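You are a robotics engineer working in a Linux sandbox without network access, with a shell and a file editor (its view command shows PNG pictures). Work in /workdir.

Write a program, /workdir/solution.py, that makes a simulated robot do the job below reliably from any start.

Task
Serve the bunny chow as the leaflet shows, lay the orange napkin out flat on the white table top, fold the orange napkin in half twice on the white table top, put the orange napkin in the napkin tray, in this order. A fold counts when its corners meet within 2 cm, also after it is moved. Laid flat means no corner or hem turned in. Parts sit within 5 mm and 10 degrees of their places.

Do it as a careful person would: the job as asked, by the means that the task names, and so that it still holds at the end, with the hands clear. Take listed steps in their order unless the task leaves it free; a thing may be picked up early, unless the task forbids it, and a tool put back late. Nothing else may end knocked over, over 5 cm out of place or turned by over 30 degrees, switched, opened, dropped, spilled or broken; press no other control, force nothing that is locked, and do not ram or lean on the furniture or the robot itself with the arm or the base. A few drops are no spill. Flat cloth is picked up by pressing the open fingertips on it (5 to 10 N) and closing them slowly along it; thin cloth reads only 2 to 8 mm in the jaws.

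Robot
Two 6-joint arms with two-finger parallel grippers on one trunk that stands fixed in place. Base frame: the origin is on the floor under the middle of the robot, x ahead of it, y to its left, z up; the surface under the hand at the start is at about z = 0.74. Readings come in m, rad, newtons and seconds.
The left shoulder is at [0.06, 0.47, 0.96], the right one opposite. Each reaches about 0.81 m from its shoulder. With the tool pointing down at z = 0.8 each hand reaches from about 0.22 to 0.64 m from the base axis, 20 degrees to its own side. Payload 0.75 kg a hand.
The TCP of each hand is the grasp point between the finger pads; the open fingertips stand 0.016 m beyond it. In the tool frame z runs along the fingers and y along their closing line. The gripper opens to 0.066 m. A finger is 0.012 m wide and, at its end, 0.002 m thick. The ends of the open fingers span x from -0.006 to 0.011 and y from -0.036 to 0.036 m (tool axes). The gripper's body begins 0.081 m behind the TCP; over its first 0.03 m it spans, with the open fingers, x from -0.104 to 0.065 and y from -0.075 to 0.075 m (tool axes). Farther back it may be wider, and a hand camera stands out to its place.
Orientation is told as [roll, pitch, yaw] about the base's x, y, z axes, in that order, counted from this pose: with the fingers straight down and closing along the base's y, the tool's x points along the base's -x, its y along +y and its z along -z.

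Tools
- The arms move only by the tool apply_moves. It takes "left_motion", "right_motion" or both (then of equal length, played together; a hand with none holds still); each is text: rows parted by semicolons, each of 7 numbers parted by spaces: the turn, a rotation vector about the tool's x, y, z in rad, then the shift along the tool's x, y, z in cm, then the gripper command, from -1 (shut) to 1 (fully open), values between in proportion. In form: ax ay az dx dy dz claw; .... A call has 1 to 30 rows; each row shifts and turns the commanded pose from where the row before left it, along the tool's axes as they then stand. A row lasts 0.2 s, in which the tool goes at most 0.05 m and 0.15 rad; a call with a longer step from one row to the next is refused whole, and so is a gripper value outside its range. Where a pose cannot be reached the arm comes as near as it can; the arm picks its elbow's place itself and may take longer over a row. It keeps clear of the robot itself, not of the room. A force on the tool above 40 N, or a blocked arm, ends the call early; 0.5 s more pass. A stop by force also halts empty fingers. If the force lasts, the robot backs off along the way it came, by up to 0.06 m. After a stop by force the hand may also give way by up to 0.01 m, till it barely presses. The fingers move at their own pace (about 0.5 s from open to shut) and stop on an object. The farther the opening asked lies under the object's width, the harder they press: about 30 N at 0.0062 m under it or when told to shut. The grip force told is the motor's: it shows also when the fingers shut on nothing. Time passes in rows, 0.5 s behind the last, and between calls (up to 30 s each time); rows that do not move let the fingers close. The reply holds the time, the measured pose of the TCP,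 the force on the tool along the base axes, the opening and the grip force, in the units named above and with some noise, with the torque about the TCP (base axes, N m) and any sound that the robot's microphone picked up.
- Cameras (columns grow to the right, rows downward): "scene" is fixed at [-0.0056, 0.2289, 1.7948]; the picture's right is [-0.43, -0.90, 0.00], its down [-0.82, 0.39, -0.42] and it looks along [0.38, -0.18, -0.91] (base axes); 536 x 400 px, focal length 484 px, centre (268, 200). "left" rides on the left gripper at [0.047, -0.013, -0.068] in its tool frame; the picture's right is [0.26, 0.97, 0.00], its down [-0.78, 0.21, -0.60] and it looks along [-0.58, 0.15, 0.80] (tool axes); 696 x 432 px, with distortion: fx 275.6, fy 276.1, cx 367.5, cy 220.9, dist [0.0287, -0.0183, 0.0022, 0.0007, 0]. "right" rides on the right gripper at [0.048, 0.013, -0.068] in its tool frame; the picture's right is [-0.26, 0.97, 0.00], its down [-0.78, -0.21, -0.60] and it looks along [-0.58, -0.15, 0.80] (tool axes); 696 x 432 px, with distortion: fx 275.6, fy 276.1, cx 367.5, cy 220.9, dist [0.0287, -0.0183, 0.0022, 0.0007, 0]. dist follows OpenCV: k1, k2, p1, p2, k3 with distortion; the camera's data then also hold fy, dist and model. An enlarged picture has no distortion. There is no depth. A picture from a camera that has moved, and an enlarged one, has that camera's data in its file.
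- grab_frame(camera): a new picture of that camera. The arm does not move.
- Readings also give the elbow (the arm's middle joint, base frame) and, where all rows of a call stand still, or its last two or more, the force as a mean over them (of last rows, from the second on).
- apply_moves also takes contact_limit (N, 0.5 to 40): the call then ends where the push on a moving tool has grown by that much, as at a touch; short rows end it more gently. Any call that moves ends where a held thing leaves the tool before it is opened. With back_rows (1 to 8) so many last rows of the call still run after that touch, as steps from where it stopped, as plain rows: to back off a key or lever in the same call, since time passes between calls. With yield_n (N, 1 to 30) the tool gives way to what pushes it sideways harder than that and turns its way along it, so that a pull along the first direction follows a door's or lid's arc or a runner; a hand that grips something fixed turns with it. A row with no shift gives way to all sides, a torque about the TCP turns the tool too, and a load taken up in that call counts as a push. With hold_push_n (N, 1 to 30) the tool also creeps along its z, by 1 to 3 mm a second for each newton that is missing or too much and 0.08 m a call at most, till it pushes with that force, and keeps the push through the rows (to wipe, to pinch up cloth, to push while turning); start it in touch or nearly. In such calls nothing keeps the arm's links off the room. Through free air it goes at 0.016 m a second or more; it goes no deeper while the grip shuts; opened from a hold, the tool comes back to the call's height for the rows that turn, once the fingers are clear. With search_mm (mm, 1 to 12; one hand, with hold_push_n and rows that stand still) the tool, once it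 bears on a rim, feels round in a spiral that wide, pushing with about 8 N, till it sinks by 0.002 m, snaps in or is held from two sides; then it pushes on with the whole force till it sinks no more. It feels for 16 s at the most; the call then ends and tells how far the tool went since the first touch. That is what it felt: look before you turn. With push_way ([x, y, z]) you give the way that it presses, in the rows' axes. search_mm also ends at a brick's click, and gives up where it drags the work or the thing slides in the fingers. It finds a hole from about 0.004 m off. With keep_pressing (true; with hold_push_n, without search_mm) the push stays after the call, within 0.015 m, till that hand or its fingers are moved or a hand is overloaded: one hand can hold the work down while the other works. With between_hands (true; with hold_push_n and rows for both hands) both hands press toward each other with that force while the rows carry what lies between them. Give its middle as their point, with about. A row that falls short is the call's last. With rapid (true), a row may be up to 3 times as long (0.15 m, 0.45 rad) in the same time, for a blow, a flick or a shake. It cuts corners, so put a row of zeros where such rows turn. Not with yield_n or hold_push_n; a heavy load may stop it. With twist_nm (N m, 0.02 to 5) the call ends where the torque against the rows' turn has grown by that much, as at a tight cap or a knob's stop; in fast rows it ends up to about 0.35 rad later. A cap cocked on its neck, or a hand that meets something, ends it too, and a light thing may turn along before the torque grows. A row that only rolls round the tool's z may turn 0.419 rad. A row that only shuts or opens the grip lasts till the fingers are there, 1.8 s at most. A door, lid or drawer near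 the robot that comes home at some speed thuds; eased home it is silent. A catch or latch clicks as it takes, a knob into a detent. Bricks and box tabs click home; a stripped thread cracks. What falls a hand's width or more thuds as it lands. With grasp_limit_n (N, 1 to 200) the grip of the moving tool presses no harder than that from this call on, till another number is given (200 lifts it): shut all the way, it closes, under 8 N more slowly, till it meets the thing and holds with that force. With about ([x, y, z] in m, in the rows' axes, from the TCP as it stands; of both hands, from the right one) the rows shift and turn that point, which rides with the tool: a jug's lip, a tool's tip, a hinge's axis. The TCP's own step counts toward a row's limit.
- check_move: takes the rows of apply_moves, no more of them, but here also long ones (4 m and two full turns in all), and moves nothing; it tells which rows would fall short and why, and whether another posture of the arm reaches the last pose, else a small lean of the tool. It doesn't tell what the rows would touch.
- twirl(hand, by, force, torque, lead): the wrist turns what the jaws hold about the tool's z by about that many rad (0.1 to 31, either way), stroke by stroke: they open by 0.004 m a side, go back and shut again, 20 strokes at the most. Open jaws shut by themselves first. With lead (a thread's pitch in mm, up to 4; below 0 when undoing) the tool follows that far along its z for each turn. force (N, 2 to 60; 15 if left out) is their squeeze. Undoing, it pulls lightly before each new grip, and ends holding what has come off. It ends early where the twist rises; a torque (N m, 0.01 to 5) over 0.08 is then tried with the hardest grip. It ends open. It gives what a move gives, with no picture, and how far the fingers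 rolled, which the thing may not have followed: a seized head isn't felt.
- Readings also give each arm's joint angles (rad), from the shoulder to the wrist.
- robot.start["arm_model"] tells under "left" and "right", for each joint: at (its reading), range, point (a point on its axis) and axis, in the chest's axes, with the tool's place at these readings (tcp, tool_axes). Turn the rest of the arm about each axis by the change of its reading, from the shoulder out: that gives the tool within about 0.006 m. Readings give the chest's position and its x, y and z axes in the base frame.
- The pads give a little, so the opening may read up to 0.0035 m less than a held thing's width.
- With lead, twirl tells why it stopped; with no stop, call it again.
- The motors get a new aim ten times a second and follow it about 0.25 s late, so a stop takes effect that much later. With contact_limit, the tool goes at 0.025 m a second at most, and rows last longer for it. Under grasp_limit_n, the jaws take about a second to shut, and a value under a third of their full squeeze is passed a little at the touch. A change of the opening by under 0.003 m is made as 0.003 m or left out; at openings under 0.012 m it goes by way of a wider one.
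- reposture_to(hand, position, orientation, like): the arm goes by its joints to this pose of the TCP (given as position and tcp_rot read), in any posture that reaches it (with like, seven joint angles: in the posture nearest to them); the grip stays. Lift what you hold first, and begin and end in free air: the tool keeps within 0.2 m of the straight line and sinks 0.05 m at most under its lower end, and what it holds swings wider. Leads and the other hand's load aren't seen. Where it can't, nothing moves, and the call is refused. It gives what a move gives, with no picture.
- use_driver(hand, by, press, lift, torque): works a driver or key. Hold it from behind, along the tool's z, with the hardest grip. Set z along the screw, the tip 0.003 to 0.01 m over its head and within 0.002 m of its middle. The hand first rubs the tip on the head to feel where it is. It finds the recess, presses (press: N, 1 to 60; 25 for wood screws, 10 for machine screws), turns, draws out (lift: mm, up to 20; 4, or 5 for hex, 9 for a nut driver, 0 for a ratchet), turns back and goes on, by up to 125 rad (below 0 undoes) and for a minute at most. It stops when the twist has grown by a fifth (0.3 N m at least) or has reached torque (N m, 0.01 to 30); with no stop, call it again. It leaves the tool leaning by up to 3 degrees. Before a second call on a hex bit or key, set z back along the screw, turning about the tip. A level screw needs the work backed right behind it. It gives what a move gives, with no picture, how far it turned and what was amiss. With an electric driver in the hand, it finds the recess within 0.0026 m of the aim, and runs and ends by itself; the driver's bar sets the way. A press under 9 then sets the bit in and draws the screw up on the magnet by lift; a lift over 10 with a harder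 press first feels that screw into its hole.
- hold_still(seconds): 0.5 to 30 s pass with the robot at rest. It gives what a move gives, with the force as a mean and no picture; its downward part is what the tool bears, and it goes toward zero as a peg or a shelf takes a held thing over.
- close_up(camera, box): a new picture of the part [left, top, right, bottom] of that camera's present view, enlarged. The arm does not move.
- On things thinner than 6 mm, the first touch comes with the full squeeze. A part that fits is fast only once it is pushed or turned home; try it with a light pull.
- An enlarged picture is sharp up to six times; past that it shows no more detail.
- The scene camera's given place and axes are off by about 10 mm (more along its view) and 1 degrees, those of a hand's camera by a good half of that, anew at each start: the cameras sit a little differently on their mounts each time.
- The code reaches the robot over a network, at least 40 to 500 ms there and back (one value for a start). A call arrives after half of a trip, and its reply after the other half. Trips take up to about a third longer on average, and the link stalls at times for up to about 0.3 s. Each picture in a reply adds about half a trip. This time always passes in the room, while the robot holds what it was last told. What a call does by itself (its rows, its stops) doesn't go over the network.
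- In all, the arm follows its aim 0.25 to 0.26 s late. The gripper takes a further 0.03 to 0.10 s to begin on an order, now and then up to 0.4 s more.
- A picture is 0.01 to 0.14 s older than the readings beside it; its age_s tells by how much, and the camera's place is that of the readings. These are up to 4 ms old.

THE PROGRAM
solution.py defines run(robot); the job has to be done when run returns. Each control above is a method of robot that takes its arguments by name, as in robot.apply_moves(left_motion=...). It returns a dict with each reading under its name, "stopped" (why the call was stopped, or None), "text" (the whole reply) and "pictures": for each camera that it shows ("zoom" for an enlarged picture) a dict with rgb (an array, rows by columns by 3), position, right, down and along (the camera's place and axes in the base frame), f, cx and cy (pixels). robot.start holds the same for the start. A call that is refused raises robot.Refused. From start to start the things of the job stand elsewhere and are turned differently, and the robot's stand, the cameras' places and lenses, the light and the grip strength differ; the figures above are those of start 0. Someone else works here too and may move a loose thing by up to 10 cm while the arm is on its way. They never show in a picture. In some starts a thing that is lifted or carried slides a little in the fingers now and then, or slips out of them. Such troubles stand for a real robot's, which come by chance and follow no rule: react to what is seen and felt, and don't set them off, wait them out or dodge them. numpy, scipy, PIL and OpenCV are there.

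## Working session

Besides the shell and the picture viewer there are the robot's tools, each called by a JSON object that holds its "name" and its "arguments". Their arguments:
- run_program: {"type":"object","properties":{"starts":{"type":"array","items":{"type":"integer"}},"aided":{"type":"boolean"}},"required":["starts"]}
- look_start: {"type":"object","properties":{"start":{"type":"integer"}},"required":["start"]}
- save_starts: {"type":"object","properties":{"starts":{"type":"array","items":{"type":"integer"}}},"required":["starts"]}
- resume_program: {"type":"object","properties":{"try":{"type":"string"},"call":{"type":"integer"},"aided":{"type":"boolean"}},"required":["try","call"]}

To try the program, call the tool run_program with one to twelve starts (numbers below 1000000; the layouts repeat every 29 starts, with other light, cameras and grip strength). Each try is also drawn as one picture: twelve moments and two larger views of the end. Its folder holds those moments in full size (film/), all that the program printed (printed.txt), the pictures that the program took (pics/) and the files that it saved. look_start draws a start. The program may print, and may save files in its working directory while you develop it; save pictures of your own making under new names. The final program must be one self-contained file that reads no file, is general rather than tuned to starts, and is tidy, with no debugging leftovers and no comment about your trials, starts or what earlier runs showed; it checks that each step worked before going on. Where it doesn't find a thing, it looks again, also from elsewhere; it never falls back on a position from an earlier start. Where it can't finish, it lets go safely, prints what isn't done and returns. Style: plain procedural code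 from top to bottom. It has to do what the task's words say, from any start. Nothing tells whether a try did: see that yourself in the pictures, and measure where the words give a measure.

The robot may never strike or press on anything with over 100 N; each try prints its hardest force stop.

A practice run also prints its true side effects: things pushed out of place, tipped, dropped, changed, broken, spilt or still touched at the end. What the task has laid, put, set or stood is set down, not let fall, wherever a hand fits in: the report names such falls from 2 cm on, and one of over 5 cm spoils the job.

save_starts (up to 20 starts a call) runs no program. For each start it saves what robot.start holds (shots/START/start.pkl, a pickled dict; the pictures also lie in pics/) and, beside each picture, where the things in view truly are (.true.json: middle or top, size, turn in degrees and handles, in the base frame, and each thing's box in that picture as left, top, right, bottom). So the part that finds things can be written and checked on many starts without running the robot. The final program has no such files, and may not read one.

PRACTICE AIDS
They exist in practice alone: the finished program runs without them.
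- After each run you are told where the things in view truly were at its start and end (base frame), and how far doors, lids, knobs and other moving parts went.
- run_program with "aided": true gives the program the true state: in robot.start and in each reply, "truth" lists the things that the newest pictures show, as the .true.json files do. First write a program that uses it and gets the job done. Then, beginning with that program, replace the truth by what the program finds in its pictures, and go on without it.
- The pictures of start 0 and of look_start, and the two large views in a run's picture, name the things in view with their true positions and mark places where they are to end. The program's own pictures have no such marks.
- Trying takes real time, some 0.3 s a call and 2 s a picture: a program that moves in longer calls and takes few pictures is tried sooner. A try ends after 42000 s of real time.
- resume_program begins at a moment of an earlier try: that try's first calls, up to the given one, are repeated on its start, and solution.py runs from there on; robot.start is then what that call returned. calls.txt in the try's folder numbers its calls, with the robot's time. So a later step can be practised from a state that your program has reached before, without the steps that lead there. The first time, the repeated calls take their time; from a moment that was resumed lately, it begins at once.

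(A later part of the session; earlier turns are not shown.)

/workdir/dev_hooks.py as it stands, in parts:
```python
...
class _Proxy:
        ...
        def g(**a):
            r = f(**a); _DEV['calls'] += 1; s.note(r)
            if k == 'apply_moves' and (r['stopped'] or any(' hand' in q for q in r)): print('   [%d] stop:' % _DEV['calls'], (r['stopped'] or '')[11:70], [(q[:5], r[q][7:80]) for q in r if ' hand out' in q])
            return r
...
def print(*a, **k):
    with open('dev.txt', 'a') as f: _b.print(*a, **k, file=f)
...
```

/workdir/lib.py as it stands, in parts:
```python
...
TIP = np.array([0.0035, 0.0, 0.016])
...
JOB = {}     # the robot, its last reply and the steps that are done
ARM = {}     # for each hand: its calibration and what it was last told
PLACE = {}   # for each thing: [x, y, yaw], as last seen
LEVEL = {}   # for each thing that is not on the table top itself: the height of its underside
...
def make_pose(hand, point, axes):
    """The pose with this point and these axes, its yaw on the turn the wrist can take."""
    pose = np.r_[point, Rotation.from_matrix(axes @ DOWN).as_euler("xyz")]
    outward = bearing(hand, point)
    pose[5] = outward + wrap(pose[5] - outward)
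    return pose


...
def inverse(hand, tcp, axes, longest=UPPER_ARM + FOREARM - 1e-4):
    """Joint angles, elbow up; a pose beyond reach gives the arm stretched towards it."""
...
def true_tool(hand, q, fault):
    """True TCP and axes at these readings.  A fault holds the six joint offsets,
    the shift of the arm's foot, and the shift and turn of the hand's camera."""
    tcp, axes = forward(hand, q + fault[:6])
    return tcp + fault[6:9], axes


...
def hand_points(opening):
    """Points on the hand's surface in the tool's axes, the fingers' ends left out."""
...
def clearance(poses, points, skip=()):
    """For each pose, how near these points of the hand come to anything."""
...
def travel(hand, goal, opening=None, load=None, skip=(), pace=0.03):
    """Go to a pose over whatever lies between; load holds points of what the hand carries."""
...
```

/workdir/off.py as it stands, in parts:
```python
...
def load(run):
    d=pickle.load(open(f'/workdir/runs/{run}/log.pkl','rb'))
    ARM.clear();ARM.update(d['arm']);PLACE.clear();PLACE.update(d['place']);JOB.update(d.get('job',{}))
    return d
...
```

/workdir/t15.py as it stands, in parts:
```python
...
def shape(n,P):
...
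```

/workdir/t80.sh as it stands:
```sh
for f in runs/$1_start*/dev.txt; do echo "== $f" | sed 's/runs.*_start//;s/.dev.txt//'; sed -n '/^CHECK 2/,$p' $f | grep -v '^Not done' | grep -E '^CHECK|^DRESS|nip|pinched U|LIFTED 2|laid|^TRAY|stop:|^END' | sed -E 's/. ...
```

```bash
cd /workdir && grep -n "^def \|^[A-Z_]* = " src/p2_sight.py src/p3_survey.py | cut -c1-170; sed -n '/^def measure/,/^def [a-z_]*(.*$/p' src/p2_sight.py | head -60
```

```text
src/p2_sight.py:5:def camera_axes(picture):
src/p2_sight.py:10:def camera_at(hand, tcp, axes, fault):
src/p2_sight.py:16:def project(view, points):
src/p2_sight.py:21:def sample(image, pixels, outside=np.nan):
src/p2_sight.py:26:def finger_points(opening, sign, back):
src/p2_sight.py:33:def place_view(view):
src/p2_sight.py:51:def table_colour(rgb, cast):
src/p2_sight.py:64:def make_view(hand, picture):
src/p2_sight.py:83:def look(hand):
src/p2_sight.py:95:def shown(view, points):
src/p2_sight.py:100:def between(value, low, high, soft):
src/p2_sight.py:104:def likeness(view, stuff):
src/p2_sight.py:131:def grid(low, high, step):
src/p2_sight.py:136:def from_above(views, images, points):
src/p2_sight.py:148:def rounded(half_x, half_y, radius, centre=(0.0, 0.0)):
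src/p2_sight.py:156:def circle(radius, centre=(0.0, 0.0)):
src/p2_sight.py:160:def edge_points(loop, contrast, step):
src/p2_sight.py:172:def as_seen(eye, points, z=0.0):
src/p2_sight.py:177:def silhouette(eye, *rings):
src/p2_sight.py:183:def depth_in(loop, points):
src/p2_sight.py:189:BOARD_TOP = 0.016
src/p2_sight.py:190:SPOON_SLOT = np.array([(-0.0177, -0.063), (0.0515, -0.063), (0.0515, -0.0726), (0.097, -0.0726),
src/p2_sight.py:193:SEATS = {"loaf": (-0.064, 0.0, 0.009), "plug": (-0.064, 0.0, 0.06), "chutney": (0.076, 0.05, 0.009),
src/p2_sight.py:195:DISHES = ("chutney", "carrot", "raita")
src/p2_sight.py:197:SIZE = {"board": (0.112, 0.083, 0.01, BOARD_TOP), "tray": (0.1025, 0.1025, 0.012, 0.028),
src/p2_sight.py:201:FOOTPRINT = {name: rounded(*size[:3]) for name, size in SIZE.items()}
src/p2_sight.py:202:PERIOD = {"board": np.pi, "tray": np.pi / 2, "loaf": np.pi, "plug": np.pi, "spoon": 2 * np.pi}
src/p2_sight.py:203:CAVITY = rounded(0.022, 0.03, 0.0001)
src/p2_sight.py:204:HANDLE = np.array([(-0.0555, -1.0), (-0.02, -1.0), (0.018, -0.8), (0.018, 0.8), (-0.02, 1.0), (-0.0555, 1.0)])
src/p2_sight.py:207:BODIES = {"board": [[(FOOTPRINT["board"], 0.0), (FOOTPRINT["board"], BOARD_TOP)]],
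src/p2_sight.py:215:ANY_WAY = (np.nan,) * 3
src/p2_sight.py:216:FILLING = {"chutney": (-2.5, 3, 0), "carrot": (-1, 5, 0), "raita": (2, -4, 6)}
src/p2_sight.py:219:def edges_of(name, eye, bread=ANY_WAY):
src/p2_sight.py:244:def find_edges(view, tone, points, directions, contrasts, reach):
src/p2_sight.py:264:def fit_shape(view, shape, origin, axes, spread, reaches=(8, 4, 2, 2), free=None):
src/p2_sight.py:291:def fit_thing(view, name, origin, axes, spread, **options):
src/p2_sight.py:296:def lying_at(place):
src/p2_sight.py:300:def laid(loop, place):
src/p2_sight.py:305:def outline(name):
src/p2_sight.py:309:def place_of(fit):
src/p2_sight.py:314:PATCH = {"board": ("dark wood", BOARD_TOP, [FOOTPRINT["board"]], "table", 0.025),
src/p2_sight.py:324:def spot(views, name, low, high, level=0.0, avoid=()):
src/p2_sight.py:349:def without(view, bodies):
src/p2_sight.py:361:def body_of(name):
src/p2_sight.py:366:def measure(view, name, reach, held=(), tilt=0.008):
src/p2_sight.py:385:def on_board():
src/p2_sight.py:389:def settle(name, place):
src/p2_sight.py:398:def own_frame(place, points):
src/p2_sight.py:402:def distance_to(name, points):
src/p2_sight.py:414:def before_leaflet(points):
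src/p2_sight.py:418:def behind_leaflet(eye, points):
src/p2_sight.py:426:def find_leaflet(views):
src/p3_survey.py:5:FAULT_SPREAD = np.r_[0.02, 0.012, 0.012, 0.05, 0.04, 0.06, 0.008, 0.008, 0.008, [0.012] * 3, [0.01] * 3]
src/p3_survey.py:6:LOOSE = np.array([0.03, 0.03, 0.02, 0.1, 0.1, 0.15])
src/p3_survey.py:9:def finger_edges():
src/p3_survey.py:19:def sighting(view, name, fit, floor):
src/p3_survey.py:26:def sight_fingers(hand, views):
src/p3_survey.py:42:def calibrate(sightings):
src/p3_survey.py:75:def sight_things(view):
src/p3_survey.py:89:def aim_camera(hand, target, distance, angles):
src/p3_survey.py:99:def calibration_poses(hand, name, count):
src/p3_survey.py:113:def overview_poses(hand, shift):
src/p3_survey.py:119:def overview(hands, shift):
src/p3_survey.py:128:def find_board_and_tray(views):
src/p3_survey.py:139:def survey(shift):
def measure(view, name, reach, held=(), tilt=0.008):
    """Find a thing within this reach of its last place and fit its edges.  Gives the fit, if it is sound."""
    places, level = [PLACE[name]], LEVEL.get(name, 0.0)
    if reach:
        others = [thing for thing in PLACE if thing in PATCH and thing != name and name != "board" and not (level and thing in ("board", "loaf"))]
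        guess, score = spot([view], name, PLACE[name][:2] - reach, PLACE[name][:2] + reach, level, others)
        guess[2] = PLACE[name][2] + wrap(guess[2] - PLACE[name][2], PERIOD.get(name, 1e-9))
        places += [guess] * (score > 0.2)
    on_top = [body_of(part) for part in on_board() if name == "board" or (name, part) == ("loaf", "plug")]
    free = without(view, [*held, *on_top])
    spread = [0.01, 0.01, 0.002 + tilt / 30, tilt, tilt, 0.1 if name in PERIOD else 0.001]
    fit = max((fit_thing(view, name, at_height(place, TABLE + level), turn(2, place[2]), spread, reaches=(14, 8, 4, 2, 2), free=free)
               for place in places), key=lambda fit: fit["met"])
    if fit["share"] < 0.5 or fit["met"] * fit["share"] < (30 if name in ("board", "tray") else 18):
        return None
    settle(name, place_of(fit))
    return fit


def on_board():
```

```bash
cd /workdir && for f in runs/1[5-9][0-9]_*/dev.txt; do n=$(grep -c "grip plug" $f); [ $n -gt 0 ] && echo "$f $(grep -B3 -A0 'TRUE plug' $f | grep -E '^   end|TRUE plug|seen' | sed -e 's/   TRUE plug//' -e 's/yaw [-0-9.]* //' -e 's/share.*//' -e 's/high [-0-9.]* tilt [-0-9.]*//' | tr -s ' ' | tr '\n' '|')"; done > /tmp/plug.txt; wc -l /tmp/plug.txt; grep -E "tilt ([5-9]|[1-9][0-9]) " /tmp/plug.txt | cut -c6-420
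```

```text
165 /tmp/plug.txt
152_start46/dev.txt  end [0.2 0.6 1.1] 1.4| [0. 3.] tilt 9 [0.798, 0.831]| seen [-1.3 1.7] | [-2. 3.] tilt 9 [0.8, 0.833]| [1. 1.9] tilt 0 [0.8, 0.824]|
174_start59/dev.txt  end [0.1 0.2 1.4] 2.5| [1.5 1.5] tilt 10 [0.798, 0.834]| end [-2. -0.9 1.9] 10.6| [-0.4 0.3] tilt 11 [0.799, 0.835]| end [-0. 1.5 -0.1] 2.7| [-2.4 0.1] tilt 5 [0.8, 0.827]| seen [0.3 1. ] | [-0.3 0.4] tilt 0 [0.8, 0.824]| [-0.5 1.3] tilt 0 [0.8, 0.824]|
174_start62/dev.txt  end [ 0.3 -0.3 1.8] 0.1| [ 0. -2.] tilt 7 [0.801, 0.832]| end [ 0.5 -0.5 0.9] 6.9| [ 1. -2.] tilt 3 [0.802, 0.829]| seen [ 1.3 -1.7] | [ 3. -3.] tilt 0 [0.8, 0.824]| [ 3. -2.1] tilt 0 [0.8, 0.824]|
179_start67/dev.txt  end [ 0.8 -0.3 1.8] 0.2| [-1.6 2.4] tilt 5 [0.8, 0.829]| seen [-1.2 0.9] | [-2.6 2.6] tilt 0 [0.8, 0.824]| [-1.1 3. ] tilt 0 [0.8, 0.824]|
179_start71/dev.txt  end [ 1.3 -0.1 1.7] 6.2| [1. 2.3] tilt 9 [0.798, 0.831]| seen [0.2 1.4] | [2. 2.2] tilt 9 [0.8, 0.833]| [2. 2.2] tilt 0 [0.8, 0.824]|
179_start72/dev.txt  end [ 0.4 -0.7 2.1] 2.8| [-0.1 -2.9] tilt 11 [0.798, 0.834]| seen [-1.2 0. ] | [-0. -0.9] tilt 0 [0.8, 0.824]| [ 1. -0.9] tilt 0 [0.8, 0.824]|
182_start77/dev.txt  end [-0.3 -0.2 1.1] 7.0| [2. 0.2] tilt 3 [0.8, 0.828]| end [-0.6 -0.2 1.1] 7.5| [1.8 1.2] tilt 10 [0.796, 0.831]| seen [1.5 1.3] | [1. 0.1] tilt 0 [0.8, 0.824]| [1.4 2.1] tilt 0 [0.8, 0.824]|
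190_start110/dev.txt  end [ 0.4 -0.4 2.5] 7.6| [-0. -1.9] tilt 13 [0.799, 0.831]| seen [-2.2 -1.2] | [-0. -1.9] tilt 13 [0.8, 0.832]| [ 1. -0.9] tilt 0 [0.8, 0.824]|
190_start115/dev.txt  end [-0.4 0.2 1.4] 2.9| [1.4 0.8] tilt 0 [0.802, 0.826]| end [0.8 0.4 2.4] 4.4| [1.5 1.8] tilt 11 [0.799, 0.835]| seen [-2.2 -1.4] | [2.5 1.6] tilt 10 [0.8, 0.833]| [ 2.4 -1.5] tilt 9 [0.8, 0.833]|
190_start96/dev.txt  end [-0.4 1.1 1.6] 6.0| [-1.1 -0.7] tilt 9 [0.799, 0.831]| seen [0.5 2.6] | [-1.1 -0.7] tilt 10 [0.8, 0.833]| [-0.4 2. ] tilt 0 [0.8, 0.824]|
191_start106/dev.txt  end [-0.1 -1.5 1. ] 6.0| [2. 0.2] tilt 5 [0.8, 0.827]| seen [-0.5 0. ] | [-1.9 -0.5] tilt 0 [0.8, 0.824]| [-0.6 2.3] tilt 0 [0.8, 0.824]|
192_start117/dev.txt  end [-0.9 -1.3 1.6] 1.4| [2.6 0.6] tilt 7 [0.799, 0.831]| seen [-1.5 2.3] | [-2.5 1.1] tilt 0 [0.8, 0.824]| [-2.5 1.1] tilt 0 [0.8, 0.824]|
193_start118/dev.txt  end [0. 0.5 2. ] 9.6| [-2. -3.] tilt 9 [0.798, 0.831]| end [-1.1 -1. 1.5] 4.6| [-4. -1.] tilt 5 [0.801, 0.83]| end [-0.6 0.3 1.1] 5.0| [-2. -0.] tilt 2 [0.801, 0.827]| seen [-0.9 0.1] | [-2. -0.] tilt 0 [0.8, 0.824]| [-1. 1.3] tilt 0 [0.8, 0.824]|
193_start119/dev.txt  end [-0.1 1.2 1.9] 8.4| [-1. 2.] tilt 9 [0.798, 0.831]| end [-0.6 -0.4 -0.2] 2.7| [2. 1.] tilt 3 [0.8, 0.827]| seen [-0.3 -0.2] | [2. 1.] tilt 0 [0.8, 0.824]| [2. 2.] tilt 0 [0.8, 0.824]|
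194_start118/dev.txt  end [0.9 1.4 1.4] 0.8| [-1. -1.9] tilt 9 [0.798, 0.831]| end [-0.1 0.1 1.4] 1.6| [-3. 1.2] tilt 6 [0.8, 0.83]| end [-1.2 0.6 1.1] 4.4| [-3. 1.2] tilt 3 [0.801, 0.829]| seen [-1.3 -0.1] | [-3. 1.2] tilt 0 [0.8, 0.824]| [0. 2.2] tilt 0 [0.8, 0.824]|
194_start120/dev.txt  end [-0.7 0.6 2.2] 8.0| [0. 2.] tilt 8 [0.8, 0.832]| seen [-0.6 0.9] | [0. 1.] tilt 9 [0.8, 0.833]| [-1. 1.] tilt 0 [0.8, 0.824]|
194_start99/dev.txt  end [-0.8 -1.8 1.1] -1.4| [ 3.5 -3.5] tilt 9 [0.798, 0.831]| end [ 0.6 -0.2 1.2] 6.4| [ 3.8 -1.6] tilt 3 [0.802, 0.829]| seen [ 1.4 -1.2] | [ 3.6 -2.6] tilt 0 [0.8, 0.824]| [3.6 0.6] tilt 0 [0.8, 0.824]|
195_start120/dev.txt  end [1. 0. 1.6] 3.8| [1. 3.] tilt 4 [0.804, 0.832]| seen [0.9 1.3] | [1. 2.] tilt 10 [0.8, 0.833]| [2. 2.1] tilt 9 [0.8, 0.833]|
197_start115/dev.txt  end [1.1 0.2 2. ] 0.9| [1.5 1.8] tilt 7 [0.799, 0.828]| seen [-0.9 -0. ] | [2.5 1.6] tilt 0 [0.8, 0.824]| [3.4 3.7] tilt 0 [0.8, 0.824]|
198_start103/dev.txt  end [-0.7 0.5 2.5] 9.7| [0.7 0.5] tilt 9 [0.799, 0.831]| seen [-0.3 1.2] | [0.7 0.5] tilt 9 [0.8, 0.833]| [1.2 2.4] tilt 0 [0.8, 0.824]|
198_start104/dev.txt  end [0.1 0.1 2.1] 10.4| [-0.1 2.9] tilt 9 [0.795, 0.827]| seen [-0.7 -2.4] | [-0.1 2.9] tilt 9 [0.8, 0.833]| [-332.9 -11.9] tilt 0 [0.74, 0.764]|
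198_start113/dev.txt  end [ 0.4 -0.3 1.6] 8.6| [-0.5 1.3] tilt 7 [0.801, 0.832]| seen [-0.2 0.4] | [-0.5 1.3] tilt 0 [0.8, 0.824]| [0.4 2.4] tilt 0 [0.8, 0.824]|
198_start94/dev.txt  end [-0.4 0.3 1.4] 6.9| [ 0.9 -2.8] tilt 9 [0.798, 0.831]| seen [ 0. -1.9] | [ 0.9 -2.8] tilt 9 [0.8, 0.833]| [ 0.9 -0.7] tilt 0 [0.8, 0.824]|
```

```bash
cd /workdir && ls runs/198_start104/pics | head -60 | tr '\n' ' '; cat mg.py
```

```text
000_left.json 000_left.png 000_right.json 000_right.png 000_scene.json 000_scene.png 004_left.json 004_left.png 005_right.json 005_right.png 008_left.json 008_left.png 009_left.json 009_left.png 010_right.json 010_right.png 012_left.json 012_left.png 013_right.json 013_right.png 016_left.json 016_left.png 017_left.json 017_left.png 018_right.json 018_right.png 021_left.json 021_left.png 022_right.json 022_right.png 024_left.json 024_left.png 025_right.json 025_right.png 026_right.json 026_right.png 029_left.json 029_left.png 030_left.json 030_left.png 031_right.json 031_right.png 032_right.json 032_right.png 034_right.json 034_right.png 035_right.json 035_right.png 038_right.json 038_right.png 039_right.json 039_right.png 040_right.json 040_right.png 041_right.json 041_right.png 045_left.json 045_left.png 046_left.json 046_left.png # mg.py RUN H glob [index] [crop]: one picture for each start
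import sys,glob,cv2,numpy as np
H=int(sys.argv[2]);ims=[]
for r in sorted(glob.glob('runs/%s_start*'%sys.argv[1]),key=lambda r:int(r.split('start')[1])):
    fs=sorted(glob.glob(r+'/'+sys.argv[3]+'.png'))
    if len(sys.argv)>4 and sys.argv[4]!='all': fs=eval('fs[%s]'%sys.argv[4])
    for f in fs:
        i=cv2.imread(f)
        if len(sys.argv)>5: a,b,c,d=map(int,sys.argv[5].split(','));i=i[b:d,a:c]
        i=cv2.resize(i,(int(H*i.shape[1]/i.shape[0]),H),interpolation=cv2.INTER_AREA);cv2.putText(i,r.split('start')[1]+':'+f.split('/')[-1][1:-4],(2,14),0,.5,(0,160,0),2);ims.append(i)
L=[[]]
for i in ims:
    if sum(k.shape[1] for k in L[-1])+i.shape[1]>2000: L.append([])
    L[-1].append(i)
L=[np.hstack(l) for l in L];W=max(r.shape[1] for r in L)
cv2.imwrite('v/a.png',np.vstack([np.pad(r,((0,0),(0,W-r.shape[1]),(0,0))) for r in L]))
```

```bash
cd /workdir && ls runs/198_start104/pics/*.png | sed 's/.*\///' | tr '\n' ' ' | cut -c600-1700; python3 - <<'E'
import glob,cv2,numpy as np
fs=[f for f in sorted(glob.glob('/workdir/runs/198_start104/pics/*.png')) if 100<=int(f.split('/')[-1][:3])<=215]
ims=[]
last=-9
for f in fs:
    n=int(f.split('/')[-1][:3])
    if n-last<=1: last=n; continue
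    last=n
    i=cv2.resize(cv2.imread(f),(390,242));cv2.putText(i,f.split('/')[-1],(2,14),0,.5,(0,160,0),2);ims.append(i)
while len(ims)%5: ims.append(np.zeros_like(ims[0]))
cv2.imwrite('/workdir/v/a.png',np.vstack([np.hstack(ims[i:i+5]) for i in range(0,len(ims),5)]))
E
```

```text
04_right.png 105_right.png 119_right.png 120_right.png 127_right.png 128_right.png 134_right.png 135_right.png 139_right.png 140_right.png 144_right.png 145_right.png 158_right.png 159_right.png 178_right.png 179_right.png 183_right.png 184_right.png 187_right.png 188_right.png 199_right.png 200_right.png 216_right.png 217_right.png 219_right.png 220_right.png 224_right.png 225_right.png 234_right.png 235_right.png 252_right.png 253_right.png 258_left.png 259_left.png 262_left.png 271_left.png 272_left.png 275_left.png 277_left.png 278_left.png 292_left.png 293_left.png 296_right.png 297_right.png 301_left.png 302_left.png 312_right.png 315_left.png 316_left.png 326_right.png 327_right.png 331_left.png 332_left.png 341_right.png 342_right.png 345_right.png 346_right.png 354_right.png 356_right.png 357_right.png 366_right.png 369_left.png 371_left.png 372_left.png 373_left.png 384_left.png 386_left.png 388_left.png 391_left.png 392_left.png 393_right.png 394_right.png 420_left.png 422_left.png 424_left.png 425_left.png 427_left.png 428_left.png 445_left.png 447_left.png 449_left.png 45
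```

View /workdir/v/a.png

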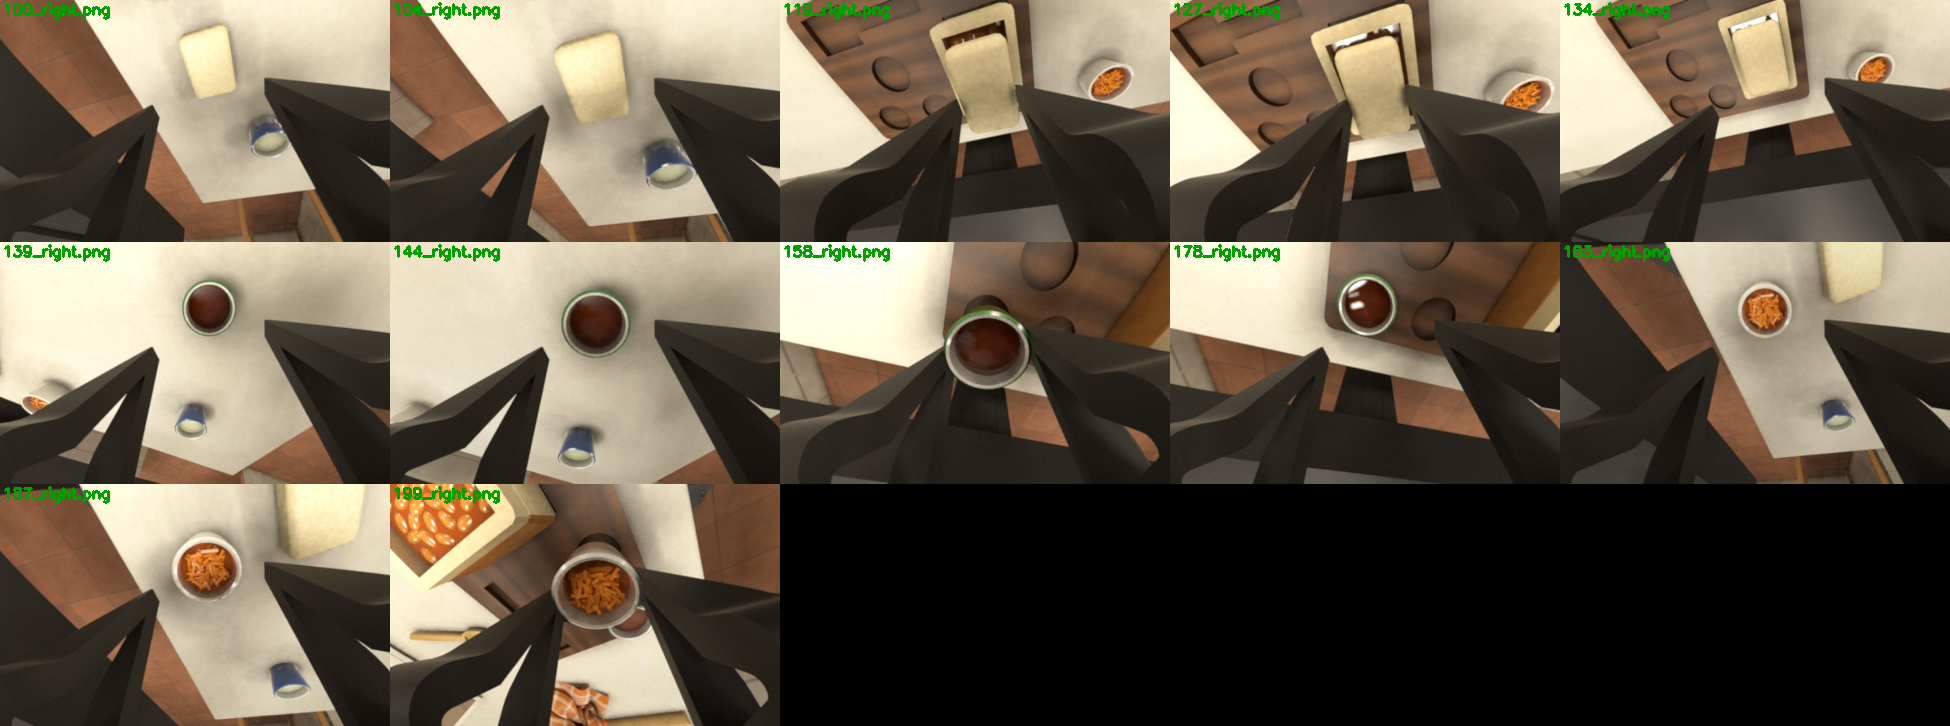

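```bash
cd /workdir && sed -n 128,150p runs/198_start104/calls.txt; for n in 144 158 178 179 183 184; do python3 -c "
import json,numpy as np
d=json.load(open('runs/198_start104/pics/${n}_right.json'));print($n,{k:np.round(v,3).tolist() for k,v in d.items() if k in('position','along','right')})"; done; sed -n '/^def on_board/,/^def before_leaflet/p' src/p2_sight.py; sed -n 189,203p src/p2_sight.py; ls runs/198_start104/film
```

```text
128 163.6 s apply_moves
129 164.4 s apply_moves
130 165.6 s apply_moves
131 172.3 s apply_moves
132 179.0 s apply_moves
133 181.1 s apply_moves
134 181.2 s grab_frame
135 181.4 s grab_frame
136 182.6 s apply_moves
137 183.4 s apply_moves
138 184.4 s apply_moves
139 185.2 s apply_moves
140 186.1 s apply_moves
141 186.9 s apply_moves
142 187.7 s apply_moves
143 188.6 s apply_moves
144 189.6 s apply_moves
145 190.7 s apply_moves
146 191.7 s apply_moves
147 195.9 s apply_moves
148 197.5 s apply_moves
149 198.5 s apply_moves
150 200.2 s apply_moves
144 {'position': [0.541, -0.32, 0.878], 'right': [0.477, -0.877, -0.055], 'along': [-0.431, -0.179, -0.884]}
158 {'position': [0.346, 0.068, 0.898], 'right': [0.239, -0.968, -0.083], 'along': [-0.54, -0.062, -0.839]}
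178 {'position': [0.337, 0.059, 0.907], 'right': [0.236, -0.969, -0.072], 'along': [-0.546, -0.07, -0.835]}
179 {'position': [0.337, 0.059, 0.907], 'right': [0.236, -0.969, -0.072], 'along': [-0.546, -0.07, -0.835]}
183 {'position': [0.307, -0.159, 0.908], 'right': [0.959, -0.283, -0.019], 'along': [-0.172, -0.524, -0.834]}
184 {'position': [0.307, -0.159, 0.908], 'right': [0.959, -0.283, -0.019], 'along': [-0.172, -0.524, -0.834]}
def on_board():
    return [part for part in LEVEL if LEVEL[part] > 0]


def settle(name, place):
    """Note a thing's place; the parts on the board go with the board."""
    place = np.r_[place[:2], PLACE[name][2] + wrap(place[2] - PLACE[name][2])]
    if name == "board":
        for part in on_board():
            PLACE[part] = np.r_[laid(own_frame(PLACE[name], PLACE[part]), place), PLACE[part][2] + place[2] - PLACE[name][2]]
    PLACE[name] = place


def own_frame(place, points):
    return (points[..., :2] - place[:2]) @ turn(2, place[2])[:2, :2]


def distance_to(name, points):
    """How far these points lie beside a thing, and how far above it."""
    half_x, half_y, radius, height = SIZE[name]
    beyond = np.abs(own_frame(PLACE[name], points)) - [half_x - radius, half_y - radius]
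    beside = length(np.maximum(beyond, 0)) + np.minimum(beyond.max(-1), 0) - radius
    return beside, points[..., 2] - TABLE - LEVEL.get(name, 0.0) - height


# The leaflet leans back from its lower edge, whose middle and direction are its place.
LEAFLET_HALF, LEAFLET_HEIGHT, LEAFLET_SLOPE = 0.21, 0.265, 0.45


def before_leaflet(points):
BOARD_TOP = 0.016
SPOON_SLOT = np.array([(-0.0177, -0.063), (0.0515, -0.063), (0.0515, -0.0726), (0.097, -0.0726),
                       (0.097, -0.0394), (0.0515, -0.0394), (0.0515, -0.049), (-0.0177, -0.049)])
# The leaflet's steps in their order: each part's place on the board and the height of its underside.
SEATS = {"loaf": (-0.064, 0.0, 0.009), "plug": (-0.064, 0.0, 0.06), "chutney": (0.076, 0.05, 0.009),
         "carrot": (0.012, 0.05, 0.009), "raita": (0.044, -0.004, 0.009), "spoon": (0.0397, -0.056, 0.009)}
DISHES = ("chutney", "carrot", "raita")
# Half length, half width, corner radius and height.
SIZE = {"board": (0.112, 0.083, 0.01, BOARD_TOP), "tray": (0.1025, 0.1025, 0.012, 0.028),
        "loaf": (0.029, 0.038, 0.004, 0.06), "plug": (0.02, 0.028, 0.005, 0.024),
        "spoon": (0.0555, 0.015, 0.012, 0.012), "heap": (0.07, 0.07, 0.07, 0.06),
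        **{dish: (0.0222, 0.0222, 0.0222, 0.032) for dish in DISHES}}
FOOTPRINT = {name: rounded(*size[:3]) for name, size in SIZE.items()}
PERIOD = {"board": np.pi, "tray": np.pi / 2, "loaf": np.pi, "plug": np.pi, "spoon": 2 * np.pi}
CAVITY = rounded(0.022, 0.03, 0.0001)
00_0s.png
01_44s.png
02_87s.png
03_125s.png
04_179s.png
05_259s.png
06_366s.png
07_507s.png
08_706s.png
09_830s.png
10_984s.png
11_1145s.png
```

```bash
cd /workdir && sed -n 150,162p runs/198_start104/calls.txt; cat > /tmp/k.py <<'E'
import sys;sys.path.insert(0,'/workdir')
from lib import *
import lib,pickle
np.set_printoptions(precision=3,suppress=True,linewidth=160)
d=pickle.load(open('runs/198_start104/ck_served.pkl','rb'))
ARM.update(d['arm']);PLACE.update(d['place']);LEVEL.update(d['level']);JOB.update(d['job'])
print(PLACE,LEVEL)
import json
for n in (144,158,178,183,187,199):
    p=json.load(open('runs/198_start104/pics/%d_right.json'%n))
    cam=np.array([p['right'],p['down'],p['along']]).T
    m=ARM['right']['mount'];axes=cam@m[1].T;tcp=np.array(p['position'])-axes@m[0]
    q=inverse('right',tcp,axes);t,a=true_tool('right',q,ARM['right']['fault'])
    pose=make_pose('right',t+a@TIP,a);print(n,pose,q, clearance(pose,hand_points(.066),['chutney','carrot','raita','spoon','board']))
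E
python3 /tmp/k.py; python3 - <<'E'
import cv2,numpy as np
a=cv2.imread('/workdir/runs/198_start104/film/04_179s.png');print(a.shape)
b=cv2.imread('/workdir/runs/198_start104/pics/158_right.png');c=cv2.imread('/workdir/runs/198_start104/pics/178_right.png')
a=cv2.resize(a,(int(432*a.shape[1]/a.shape[0]),432))
cv2.imwrite('/workdir/v/a.png',np.hstack([a,b,c]))
E
```

```text
150 200.2 s apply_moves
151 201.2 s apply_moves
152 201.3 s grab_frame
153 201.5 s grab_frame
154 208.8 s apply_moves
155 214.5 s apply_moves
156 214.6 s grab_frame
157 214.8 s grab_frame
158 216.1 s apply_moves
159 217.2 s apply_moves
160 217.3 s grab_frame
161 217.5 s grab_frame
162 218.6 s apply_moves
{'board': array([ 0.357, -0.019,  1.544]), 'tray': array([0.434, 0.468, 1.345]), 'leaflet': array([ 0.63 , -0.088, -0.124]), 'loaf': array([ 0.354, -0.082,  1.544]), 'plug': array([ 0.356, -0.083,  1.54 ]), 'chutney': array([0.31 , 0.057, 5.993]), 'carrot': array([ 0.307, -0.007,  2.853]), 'raita': array([0.362, 0.024, 7.565]), 'spoon': array([0.415, 0.021, 1.549]), 'heap': array([0.527, 0.215, 0.   ])} {'heap': 0.0, 'loaf': 0.009, 'plug': 0.06, 'chutney': 0.009, 'carrot': 0.009, 'raita': 0.009, 'spoon': 0.009}
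144 [ 0.5   -0.339  0.784  0.002  0.101 -2.358] [0.255 0.534 1.716 0.131 0.756 2.557] 0.06331423777416799
158 [0.309 0.052 0.809 0.016 0.087 3.644] [ 1.146  0.9    0.92  -0.005  1.213 -2.489] 0.026933966302507516
178 [0.299 0.042 0.819 0.023 0.076 3.643] [ 1.155  0.841  1.    -0.005  1.207 -2.477] 0.02880447248194873
183 [ 0.29  -0.212  0.82  -0.001 -0.008 -1.569] [0.83  0.223 2.09  0.058 0.787 2.393] 0.05750327366398952
187 [ 0.288 -0.213  0.784  0.001  0.001 -1.571] [0.83  0.304 2.128 0.064 0.659 2.39 ] 0.05236376885001166
199 [ 0.305 -0.013  0.809  0.006  0.018  1.29 ] [ 1.07   0.752  1.203  0.066  1.157 -0.231] 0.018941318060813585
(400, 640, 3)
```

View /workdir/v/a.png

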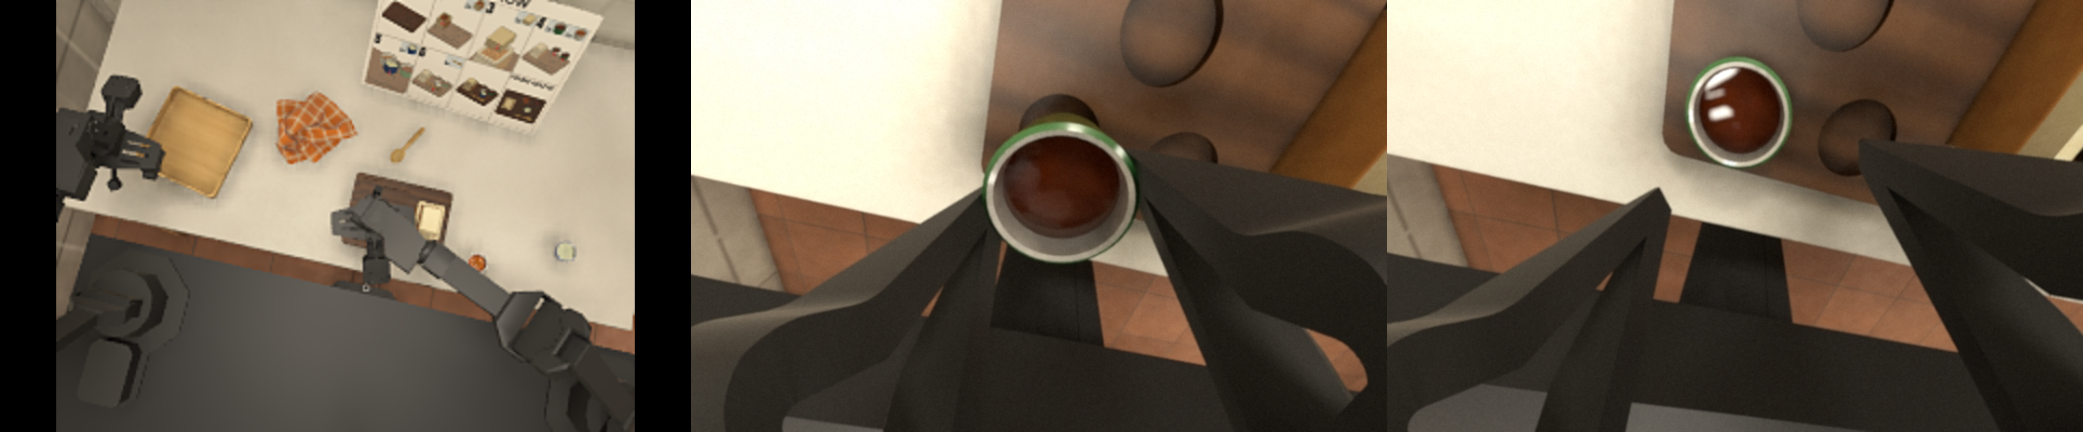

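```bash
cd /workdir && cat >> /tmp/k.py <<'E'
for n in ('carrot','raita','spoon'): LEVEL.pop(n)
PLACE['carrot']=np.array([.288,-.213,0]);PLACE['raita']=np.array([.37,-.4,0]);PLACE['spoon']=np.array([.53,.05,2.])
s=np.array([0.299,0.042,0.826,0.023,0.076,3.643]);g=np.array([0.29,-0.212,0.822,0,0,-1.569])
ARM['right']['goal']=s
def gl(r,*a,**k): print(np.array(r['right']))
lib.glide=gl
lib.travel('right',g,.066)
pts=np.vstack([hand_points(.066),[[0,0,0]]])
for h in s[2]+np.arange(0,.15,.015):
    f,l=np.r_[s[:2],h,s[3:]],np.r_[g[:2],h,g[3:]]
    print(round(h,3),clearance(np.linspace(f,l,23)[1:-1],pts).min().round(3),clearance(np.linspace(f,l,100),pts).min().round(3))
E
python3 /tmp/k.py | tail -16
```

```text
183 [ 0.29  -0.212  0.82  -0.001 -0.008 -1.569] [0.83  0.223 2.09  0.058 0.787 2.393] 0.05750327366398952
187 [ 0.288 -0.213  0.784  0.001  0.001 -1.571] [0.83  0.304 2.128 0.064 0.659 2.39 ] 0.05236376885001166
199 [ 0.305 -0.013  0.809  0.006  0.018  1.29 ] [ 1.07   0.752  1.203  0.066  1.157 -0.231] 0.018941318060813585
[[ 0.299  0.042  0.856  0.023  0.076  3.643]
 [ 0.29  -0.212  0.856  0.     0.    -1.569]
 [ 0.29  -0.212  0.822  0.     0.    -1.569]]
0.826 0.009 0.009
0.841 0.024 0.024
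0.856 0.033 0.033
0.871 0.047 0.047
0.886 0.062 0.062
0.901 0.072 0.072
0.916 0.079 0.079
0.931 0.086 0.086
0.946 0.086 0.086
0.961 0.092 0.092
```

```bash
cd /workdir && python3 - <<'E'
import glob,os,re
for d in sorted(glob.glob('runs/198_start*'),key=lambda r:int(r.split('start')[1])):
    t0=os.path.getmtime(d+'/solution.py');L=open(d+'/dev.txt').read()
    cks=re.findall(r'checkpoint (\w+) call (\d+) time ([\d.]+)',L)
    end=re.findall(r'END .* ([\d.]+)',L)
    print(d[-3:],' '.join('%s %d/%d'%(c[0][:2]+c[0][-1],float(c[2]),os.path.getmtime(d+'/ck_%s.pkl'%c[0])-t0) for c in cks),'END',end,round(os.path.getmtime(d+'/dev.txt')-t0))
E
bash t80.sh 198 | cut -c1-210
```

```text
t93 sed 398/389 rom 529/487 flt 735/779 tud 862/964 tu2 1017/1253 tu3 1176/1508 f22 1274/1752 try 1362/1930 END ['1466.5'] 2006
t94 sed 404/397 rom 509/480 flt 835/913 tud 955/1098 f22 1050/1305 try 1135/1504 END ['1236.8'] 1577
t95 sed 362/365 rom 467/446 flt 628/729 tud 748/919 tu2 846/1120 tu3 935/1275 END ['1419.2'] 2060
t97 sed 365/366 rom 444/429 END ['1368.5'] 1567
102 sed 337/344 rom 408/401 flt 528/591 tud 640/786 tu2 740/981 tu3 866/1209 f22 1107/1636 try 1179/1760 END ['1254.5'] 1813
103 sed 365/359 rom 514/474 END ['1407.7'] 1588
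104 sed 351/363 rom 488/472 flt 634/704 tud 756/901 tu2 851/1058 f22 948/1316 try 1025/1499 END ['1144.9'] 1584
105 sed 327/333 rom 399/389 flt 510/590 tud 626/784 f22 730/1076 try 805/1228 END ['879.4'] 1282
106 sed 383/377 rom 434/416 flt 570/639 tud 713/850 tu2 797/1043 tu3 870/1198 tu4 935/1324 f22 1236/1843 try 1343/2006 END ['1406.4'] 2052
107 sed 287/306 rom 328/338 flt 691/928 tud 805/1134 tu2 857/1262 f22 941/1444 try 1013/1566 END ['1063.7'] 1601
112 sed 343/352 rom 385/388 flt 906/1072 tud 1022/1285 tu2 1087/1421 tu3 1189/1617 tu4 1324/1798 tu5 1414/1920 f22 1652/2316 try 1726/2462 END ['1777.2'] 2501
113 sed 341/343 rom 386/378 flt 519/592 tud 649/793 tu2 720/975 tu3 820/1163 tu4 925/1343 tu5 1019/1480 tu6 1156/1663 f22 1255/1942 try 1337/2118 END ['1394.0'] 2161
== 102
 |CHECK 2 true 7 excess [-5. 4.] unfilled 0.049 hump 6
 [14,15] nip [8.5/0,8.3/0] nip [3.4/9,2.2/14] | U 32 L 30  |seen [[121,117],[127,127]] true [127 114 127 120] [0.0034,0.0022] True
 [15,14] nip [8.3/0,8.3/0] nip [3.4/10,3.1/17] | U 49 L 45  |seen [[119,118],[121,114]] true [125 98 126 97] [0.0034,0.0029] False
 [15,16] nip [7.7/0,7.6/0] nip [3.6/10,3.1/20] | U 38 L 33  |seen [[116,118],[119,113]] true [123 101 123 97] [0.0036,0.0031] False | laid [36,31] -10,-3,0 5,14,0 -8,1,6 max 23 | laid [36,31] -8,-1,1 7,15,0 -5,
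== 103

== 104
 |CHECK 2 true 5 excess [-1. 2.] unfilled 0.034 hump 4
 [16,16] nip [7.0/0,7.5/0] nip [3.0/11,2.0/20] | U 35 L 31  |seen [[123,123],[123,129]] true [113 125 112 135] [0.003,0.002] False
 [16,16] nip [8.3/0,8.0/0] nip [2.0/15,3.5/21] | U 22 L 21  |seen [[120,122],[122,120]] true [114 122 103 123] [0.002,0.0035] True | laid [20,35] -7,-3,0 -12,-5,2 -11,-5,3 max 13 | laid [20,35] -5,1,0 -10,-7,2 
== 105
 |CHECK 2 true 5 excess [-1. -0.] unfilled 0.035 hump 4
 [16,16] nip [7.9/0,9.0/0] nip [3.1/12,2.9/16] | U 30 L 32  |seen [[120,118],[119,120]] true [117 116 116 119] [0.0031,0.0029] True | laid [31,29] -9,-2,0 -16,-6,1 -15,-7,3 max 17 | laid [31,29] -8,0,0 -16,-7,1
== 106
 |CHECK 2 true 8 excess [-0. 2.] unfilled 0.040 hump 5
 [14,14] nip [8.9/0,7.3/1] nip [1.8/14,1.9/24] | U 32 L 17  |seen [[132,125],[136,126]] true [117 120 140 124] [0.0018,0.0019] False
 [14,15] nip [7.6/0,8.3/0] nip [3.3/10,1.8/33] | U 12 L 15  |seen [[124,120],[131,124]] true [115 119 136 122] [0.0033,0.0018] False
 [15,15] nip [7.9/1,8.3/0] nip [3.3/9,1.9/19] | U 16 L 20  |seen [[124,121],[129,125]] true [116 121 133 121] [0.0034,0.0019] False
 [15,14] nip [8.3/0,8.5/0] nip [3.3/9,2.5/33] | U 22 L 24  |seen [[122,119],[122,120]] true [113 114 125 115] [0.0033,0.0025] True | laid [34,25] -31,-21,0 -13,8,0 -19,1,4 max 38 | laid [34,25] -53,-17,0 -35,9,
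== 107
 |CHECK 2 true 11 excess [1. 3.] unfilled 0.035 hump 4
 [15,15] nip [8.4/0,8.2/1] nip [3.6/7,3.8/20] | U 30 L 31  |seen [[117,124],[124,119]] true [119 108 120 115] [0.0036,0.0038] True
 [14,14] nip [7.7/0,7.7/1] nip [4.1/8,3.8/23] | U 25 L 24  |seen [[119,122],[122,118]] true [116 108 116 114] [0.0041,0.0038] True | laid [41,38] -10,-5,0 -10,-4,0 -3,-11,10 max 15 | laid [41,38] -9,-3,0 -10,-6
== 112
 |CHECK 2 true 7 excess [-3. 4.] unfilled 0.035 hump 7
 [16,16] nip [8.8/0,7.3/0] nip [3.2/11,2.4/25] | U 37 L 26  |seen [[127,118],[122,129]] true [113 121 112 130] [0.0032,0.0024] True
 [16,16] nip [8.0/0,9.1/0] nip [1.8/33,3.2/17] | U 43 L 44  |seen [[116,108],[116,113]] true [108 95 92 112] [0.0018,0.0028] True
 [16,16] nip [8.8/0,8.0/0] nip [3.2/9,1.8/20] | U 13 L 1  |seen [[123,121],[125,137]] true [117 123 100 148] [0.0032,0.0018] False
 [16,16] nip [6.6/0,6.6/0] nip [2.8/8,2.1/27] | U 29 L 15  |seen [[122,120],[125,136]] true [117 119 110 138] [0.0028,0.0021] False
 [16,16] nip [8.4/0,9.1/0] nip [3.2/12,2.4/33] | U 37 L 40  |seen [[121,116],[110,116]] true [ 96 111 88 115] [0.0032,0.0024] False | laid [32,24] -22,-25,-3 -23,-20,3 -22,-20,8 max 33 | laid [32,24] -24,-25,-3
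== 113
 |CHECK 2 true 9 excess [-1. 0.] unfilled 0.049 hump 7
 [15,16] nip [8.3/0,8.0/0] nip [1.8/17,1.9/19] | U 28 L 12  |seen [[140,127],[140,131]] true [114 121 140 132] [0.0018,0.0019] False
 [15,14] nip [8.6/0,7.5/0] nip [3.0/6,1.8/33] | U 12 L 18  |seen [[126,123],[129,128]] true [116 122 129 128] [0.003,0.0018] True
 [14,15] nip [7.7/0,8.3/0] nip [3.4/9,1.9/18] | U 26 L 25  |seen [[125,122],[125,123]] true [120 119 127 116] [0.0034,0.0019] True
 [15,15] nip [9.0/0,7.7/0] nip [2.9/17,2.6/24] | U 42 L 21  |seen [[120,130],[118,117]] true [111 101 111 114] [0.0029,0.0026] True
 [16,16] nip [8.2/1,7.7/0] nip [3.7/10,1.9/21] | U 24 L 6  |seen [[121,124],[131,124]] true [118 119 133 120] [0.0037,0.0019] True
 [15,15] nip [8.2/0,7.7/0] nip [3.5/9,3.0/33] | U 27 L 26  |seen [[121,122],[124,120]] true [119 116 117 116] [0.0035,0.003] True | laid [35,30] -9,-1,0 -10,-1,1 -10,-4,8 max 13 | laid [35,30] -8,2,0 -9,1,1 -9,
== 93
 |CHECK 2 true 6 excess [-1. -0.] unfilled 0.023 hump 3
 [15,15] nip [8.5/1,9.0/0] nip [3.2/8,3.0/32] | U 47 L 39  |seen [[129,121],[115,119]] true [103 114 116 114] [0.0032,0.003] True
 [16,14] nip [7.6/0,10.8/13] nip [3.5/9,8.5/32] | U 34 L 33  |seen [[126,117],[111,123]] true [106 119 112 117] [0.0035,0.0085] True
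 [15,15] nip [6.9/0,8.5/0] nip [3.2/13,3.0/32] | U 29 L 26  |seen [[119,118],[121,117]] true [120 112 119 112] [0.0032,0.003] True | laid [32,30] -10,-4,0 -10,0,1 -9,1,3 max 11 | laid [32,30] -7,-2,0 -8,2,1 -7,
== 94
 |CHECK 2 true 4 excess [-1. 1.] unfilled 0.029 hump 6
 [14,14] nip [7.5/0,7.5/0] nip [3.6/9,3.1/26] | U 32 L 29  |seen [[117,121],[120,120]] true [114 117 116 119] [0.0036,0.0031] True | laid [36,31] -9,-2,0 -10,0,0 -5,-3,2 max 10 | laid [36,31] -9,-1,0 -11,-2,1 -
== 95
 |CHECK 2 true 7 excess [1. 1.] unfilled 0.049 hump 4
 [15,14] nip [7.7/0,8.4/2] nip [3.4/10,1.9/17] | U 34 L 33  |seen [[121,120],[125,126]] true [118 120 120 125] [0.0034,0.0019] True
 [16,16] nip [7.1/2,7.7/2] nip [3.4/9,1.9/21] | U 32 L 29  |seen [[118,119],[126,125]] true [119 119 121 124] [0.0034,0.0019] True
 [16,15] nip [8.7/0,7.7/0] nip [3.4/8,1.9/20] | U 24 L 19  |seen [[124,120],[124,123]] true [119 118 125 114] [0.0034,0.0019] True | laid [34,19] 8,-55,-1 -49,-42,10 -20,-3,0 max 65 | laid [34,19] 8,-68,-1 -47,
== 97
```

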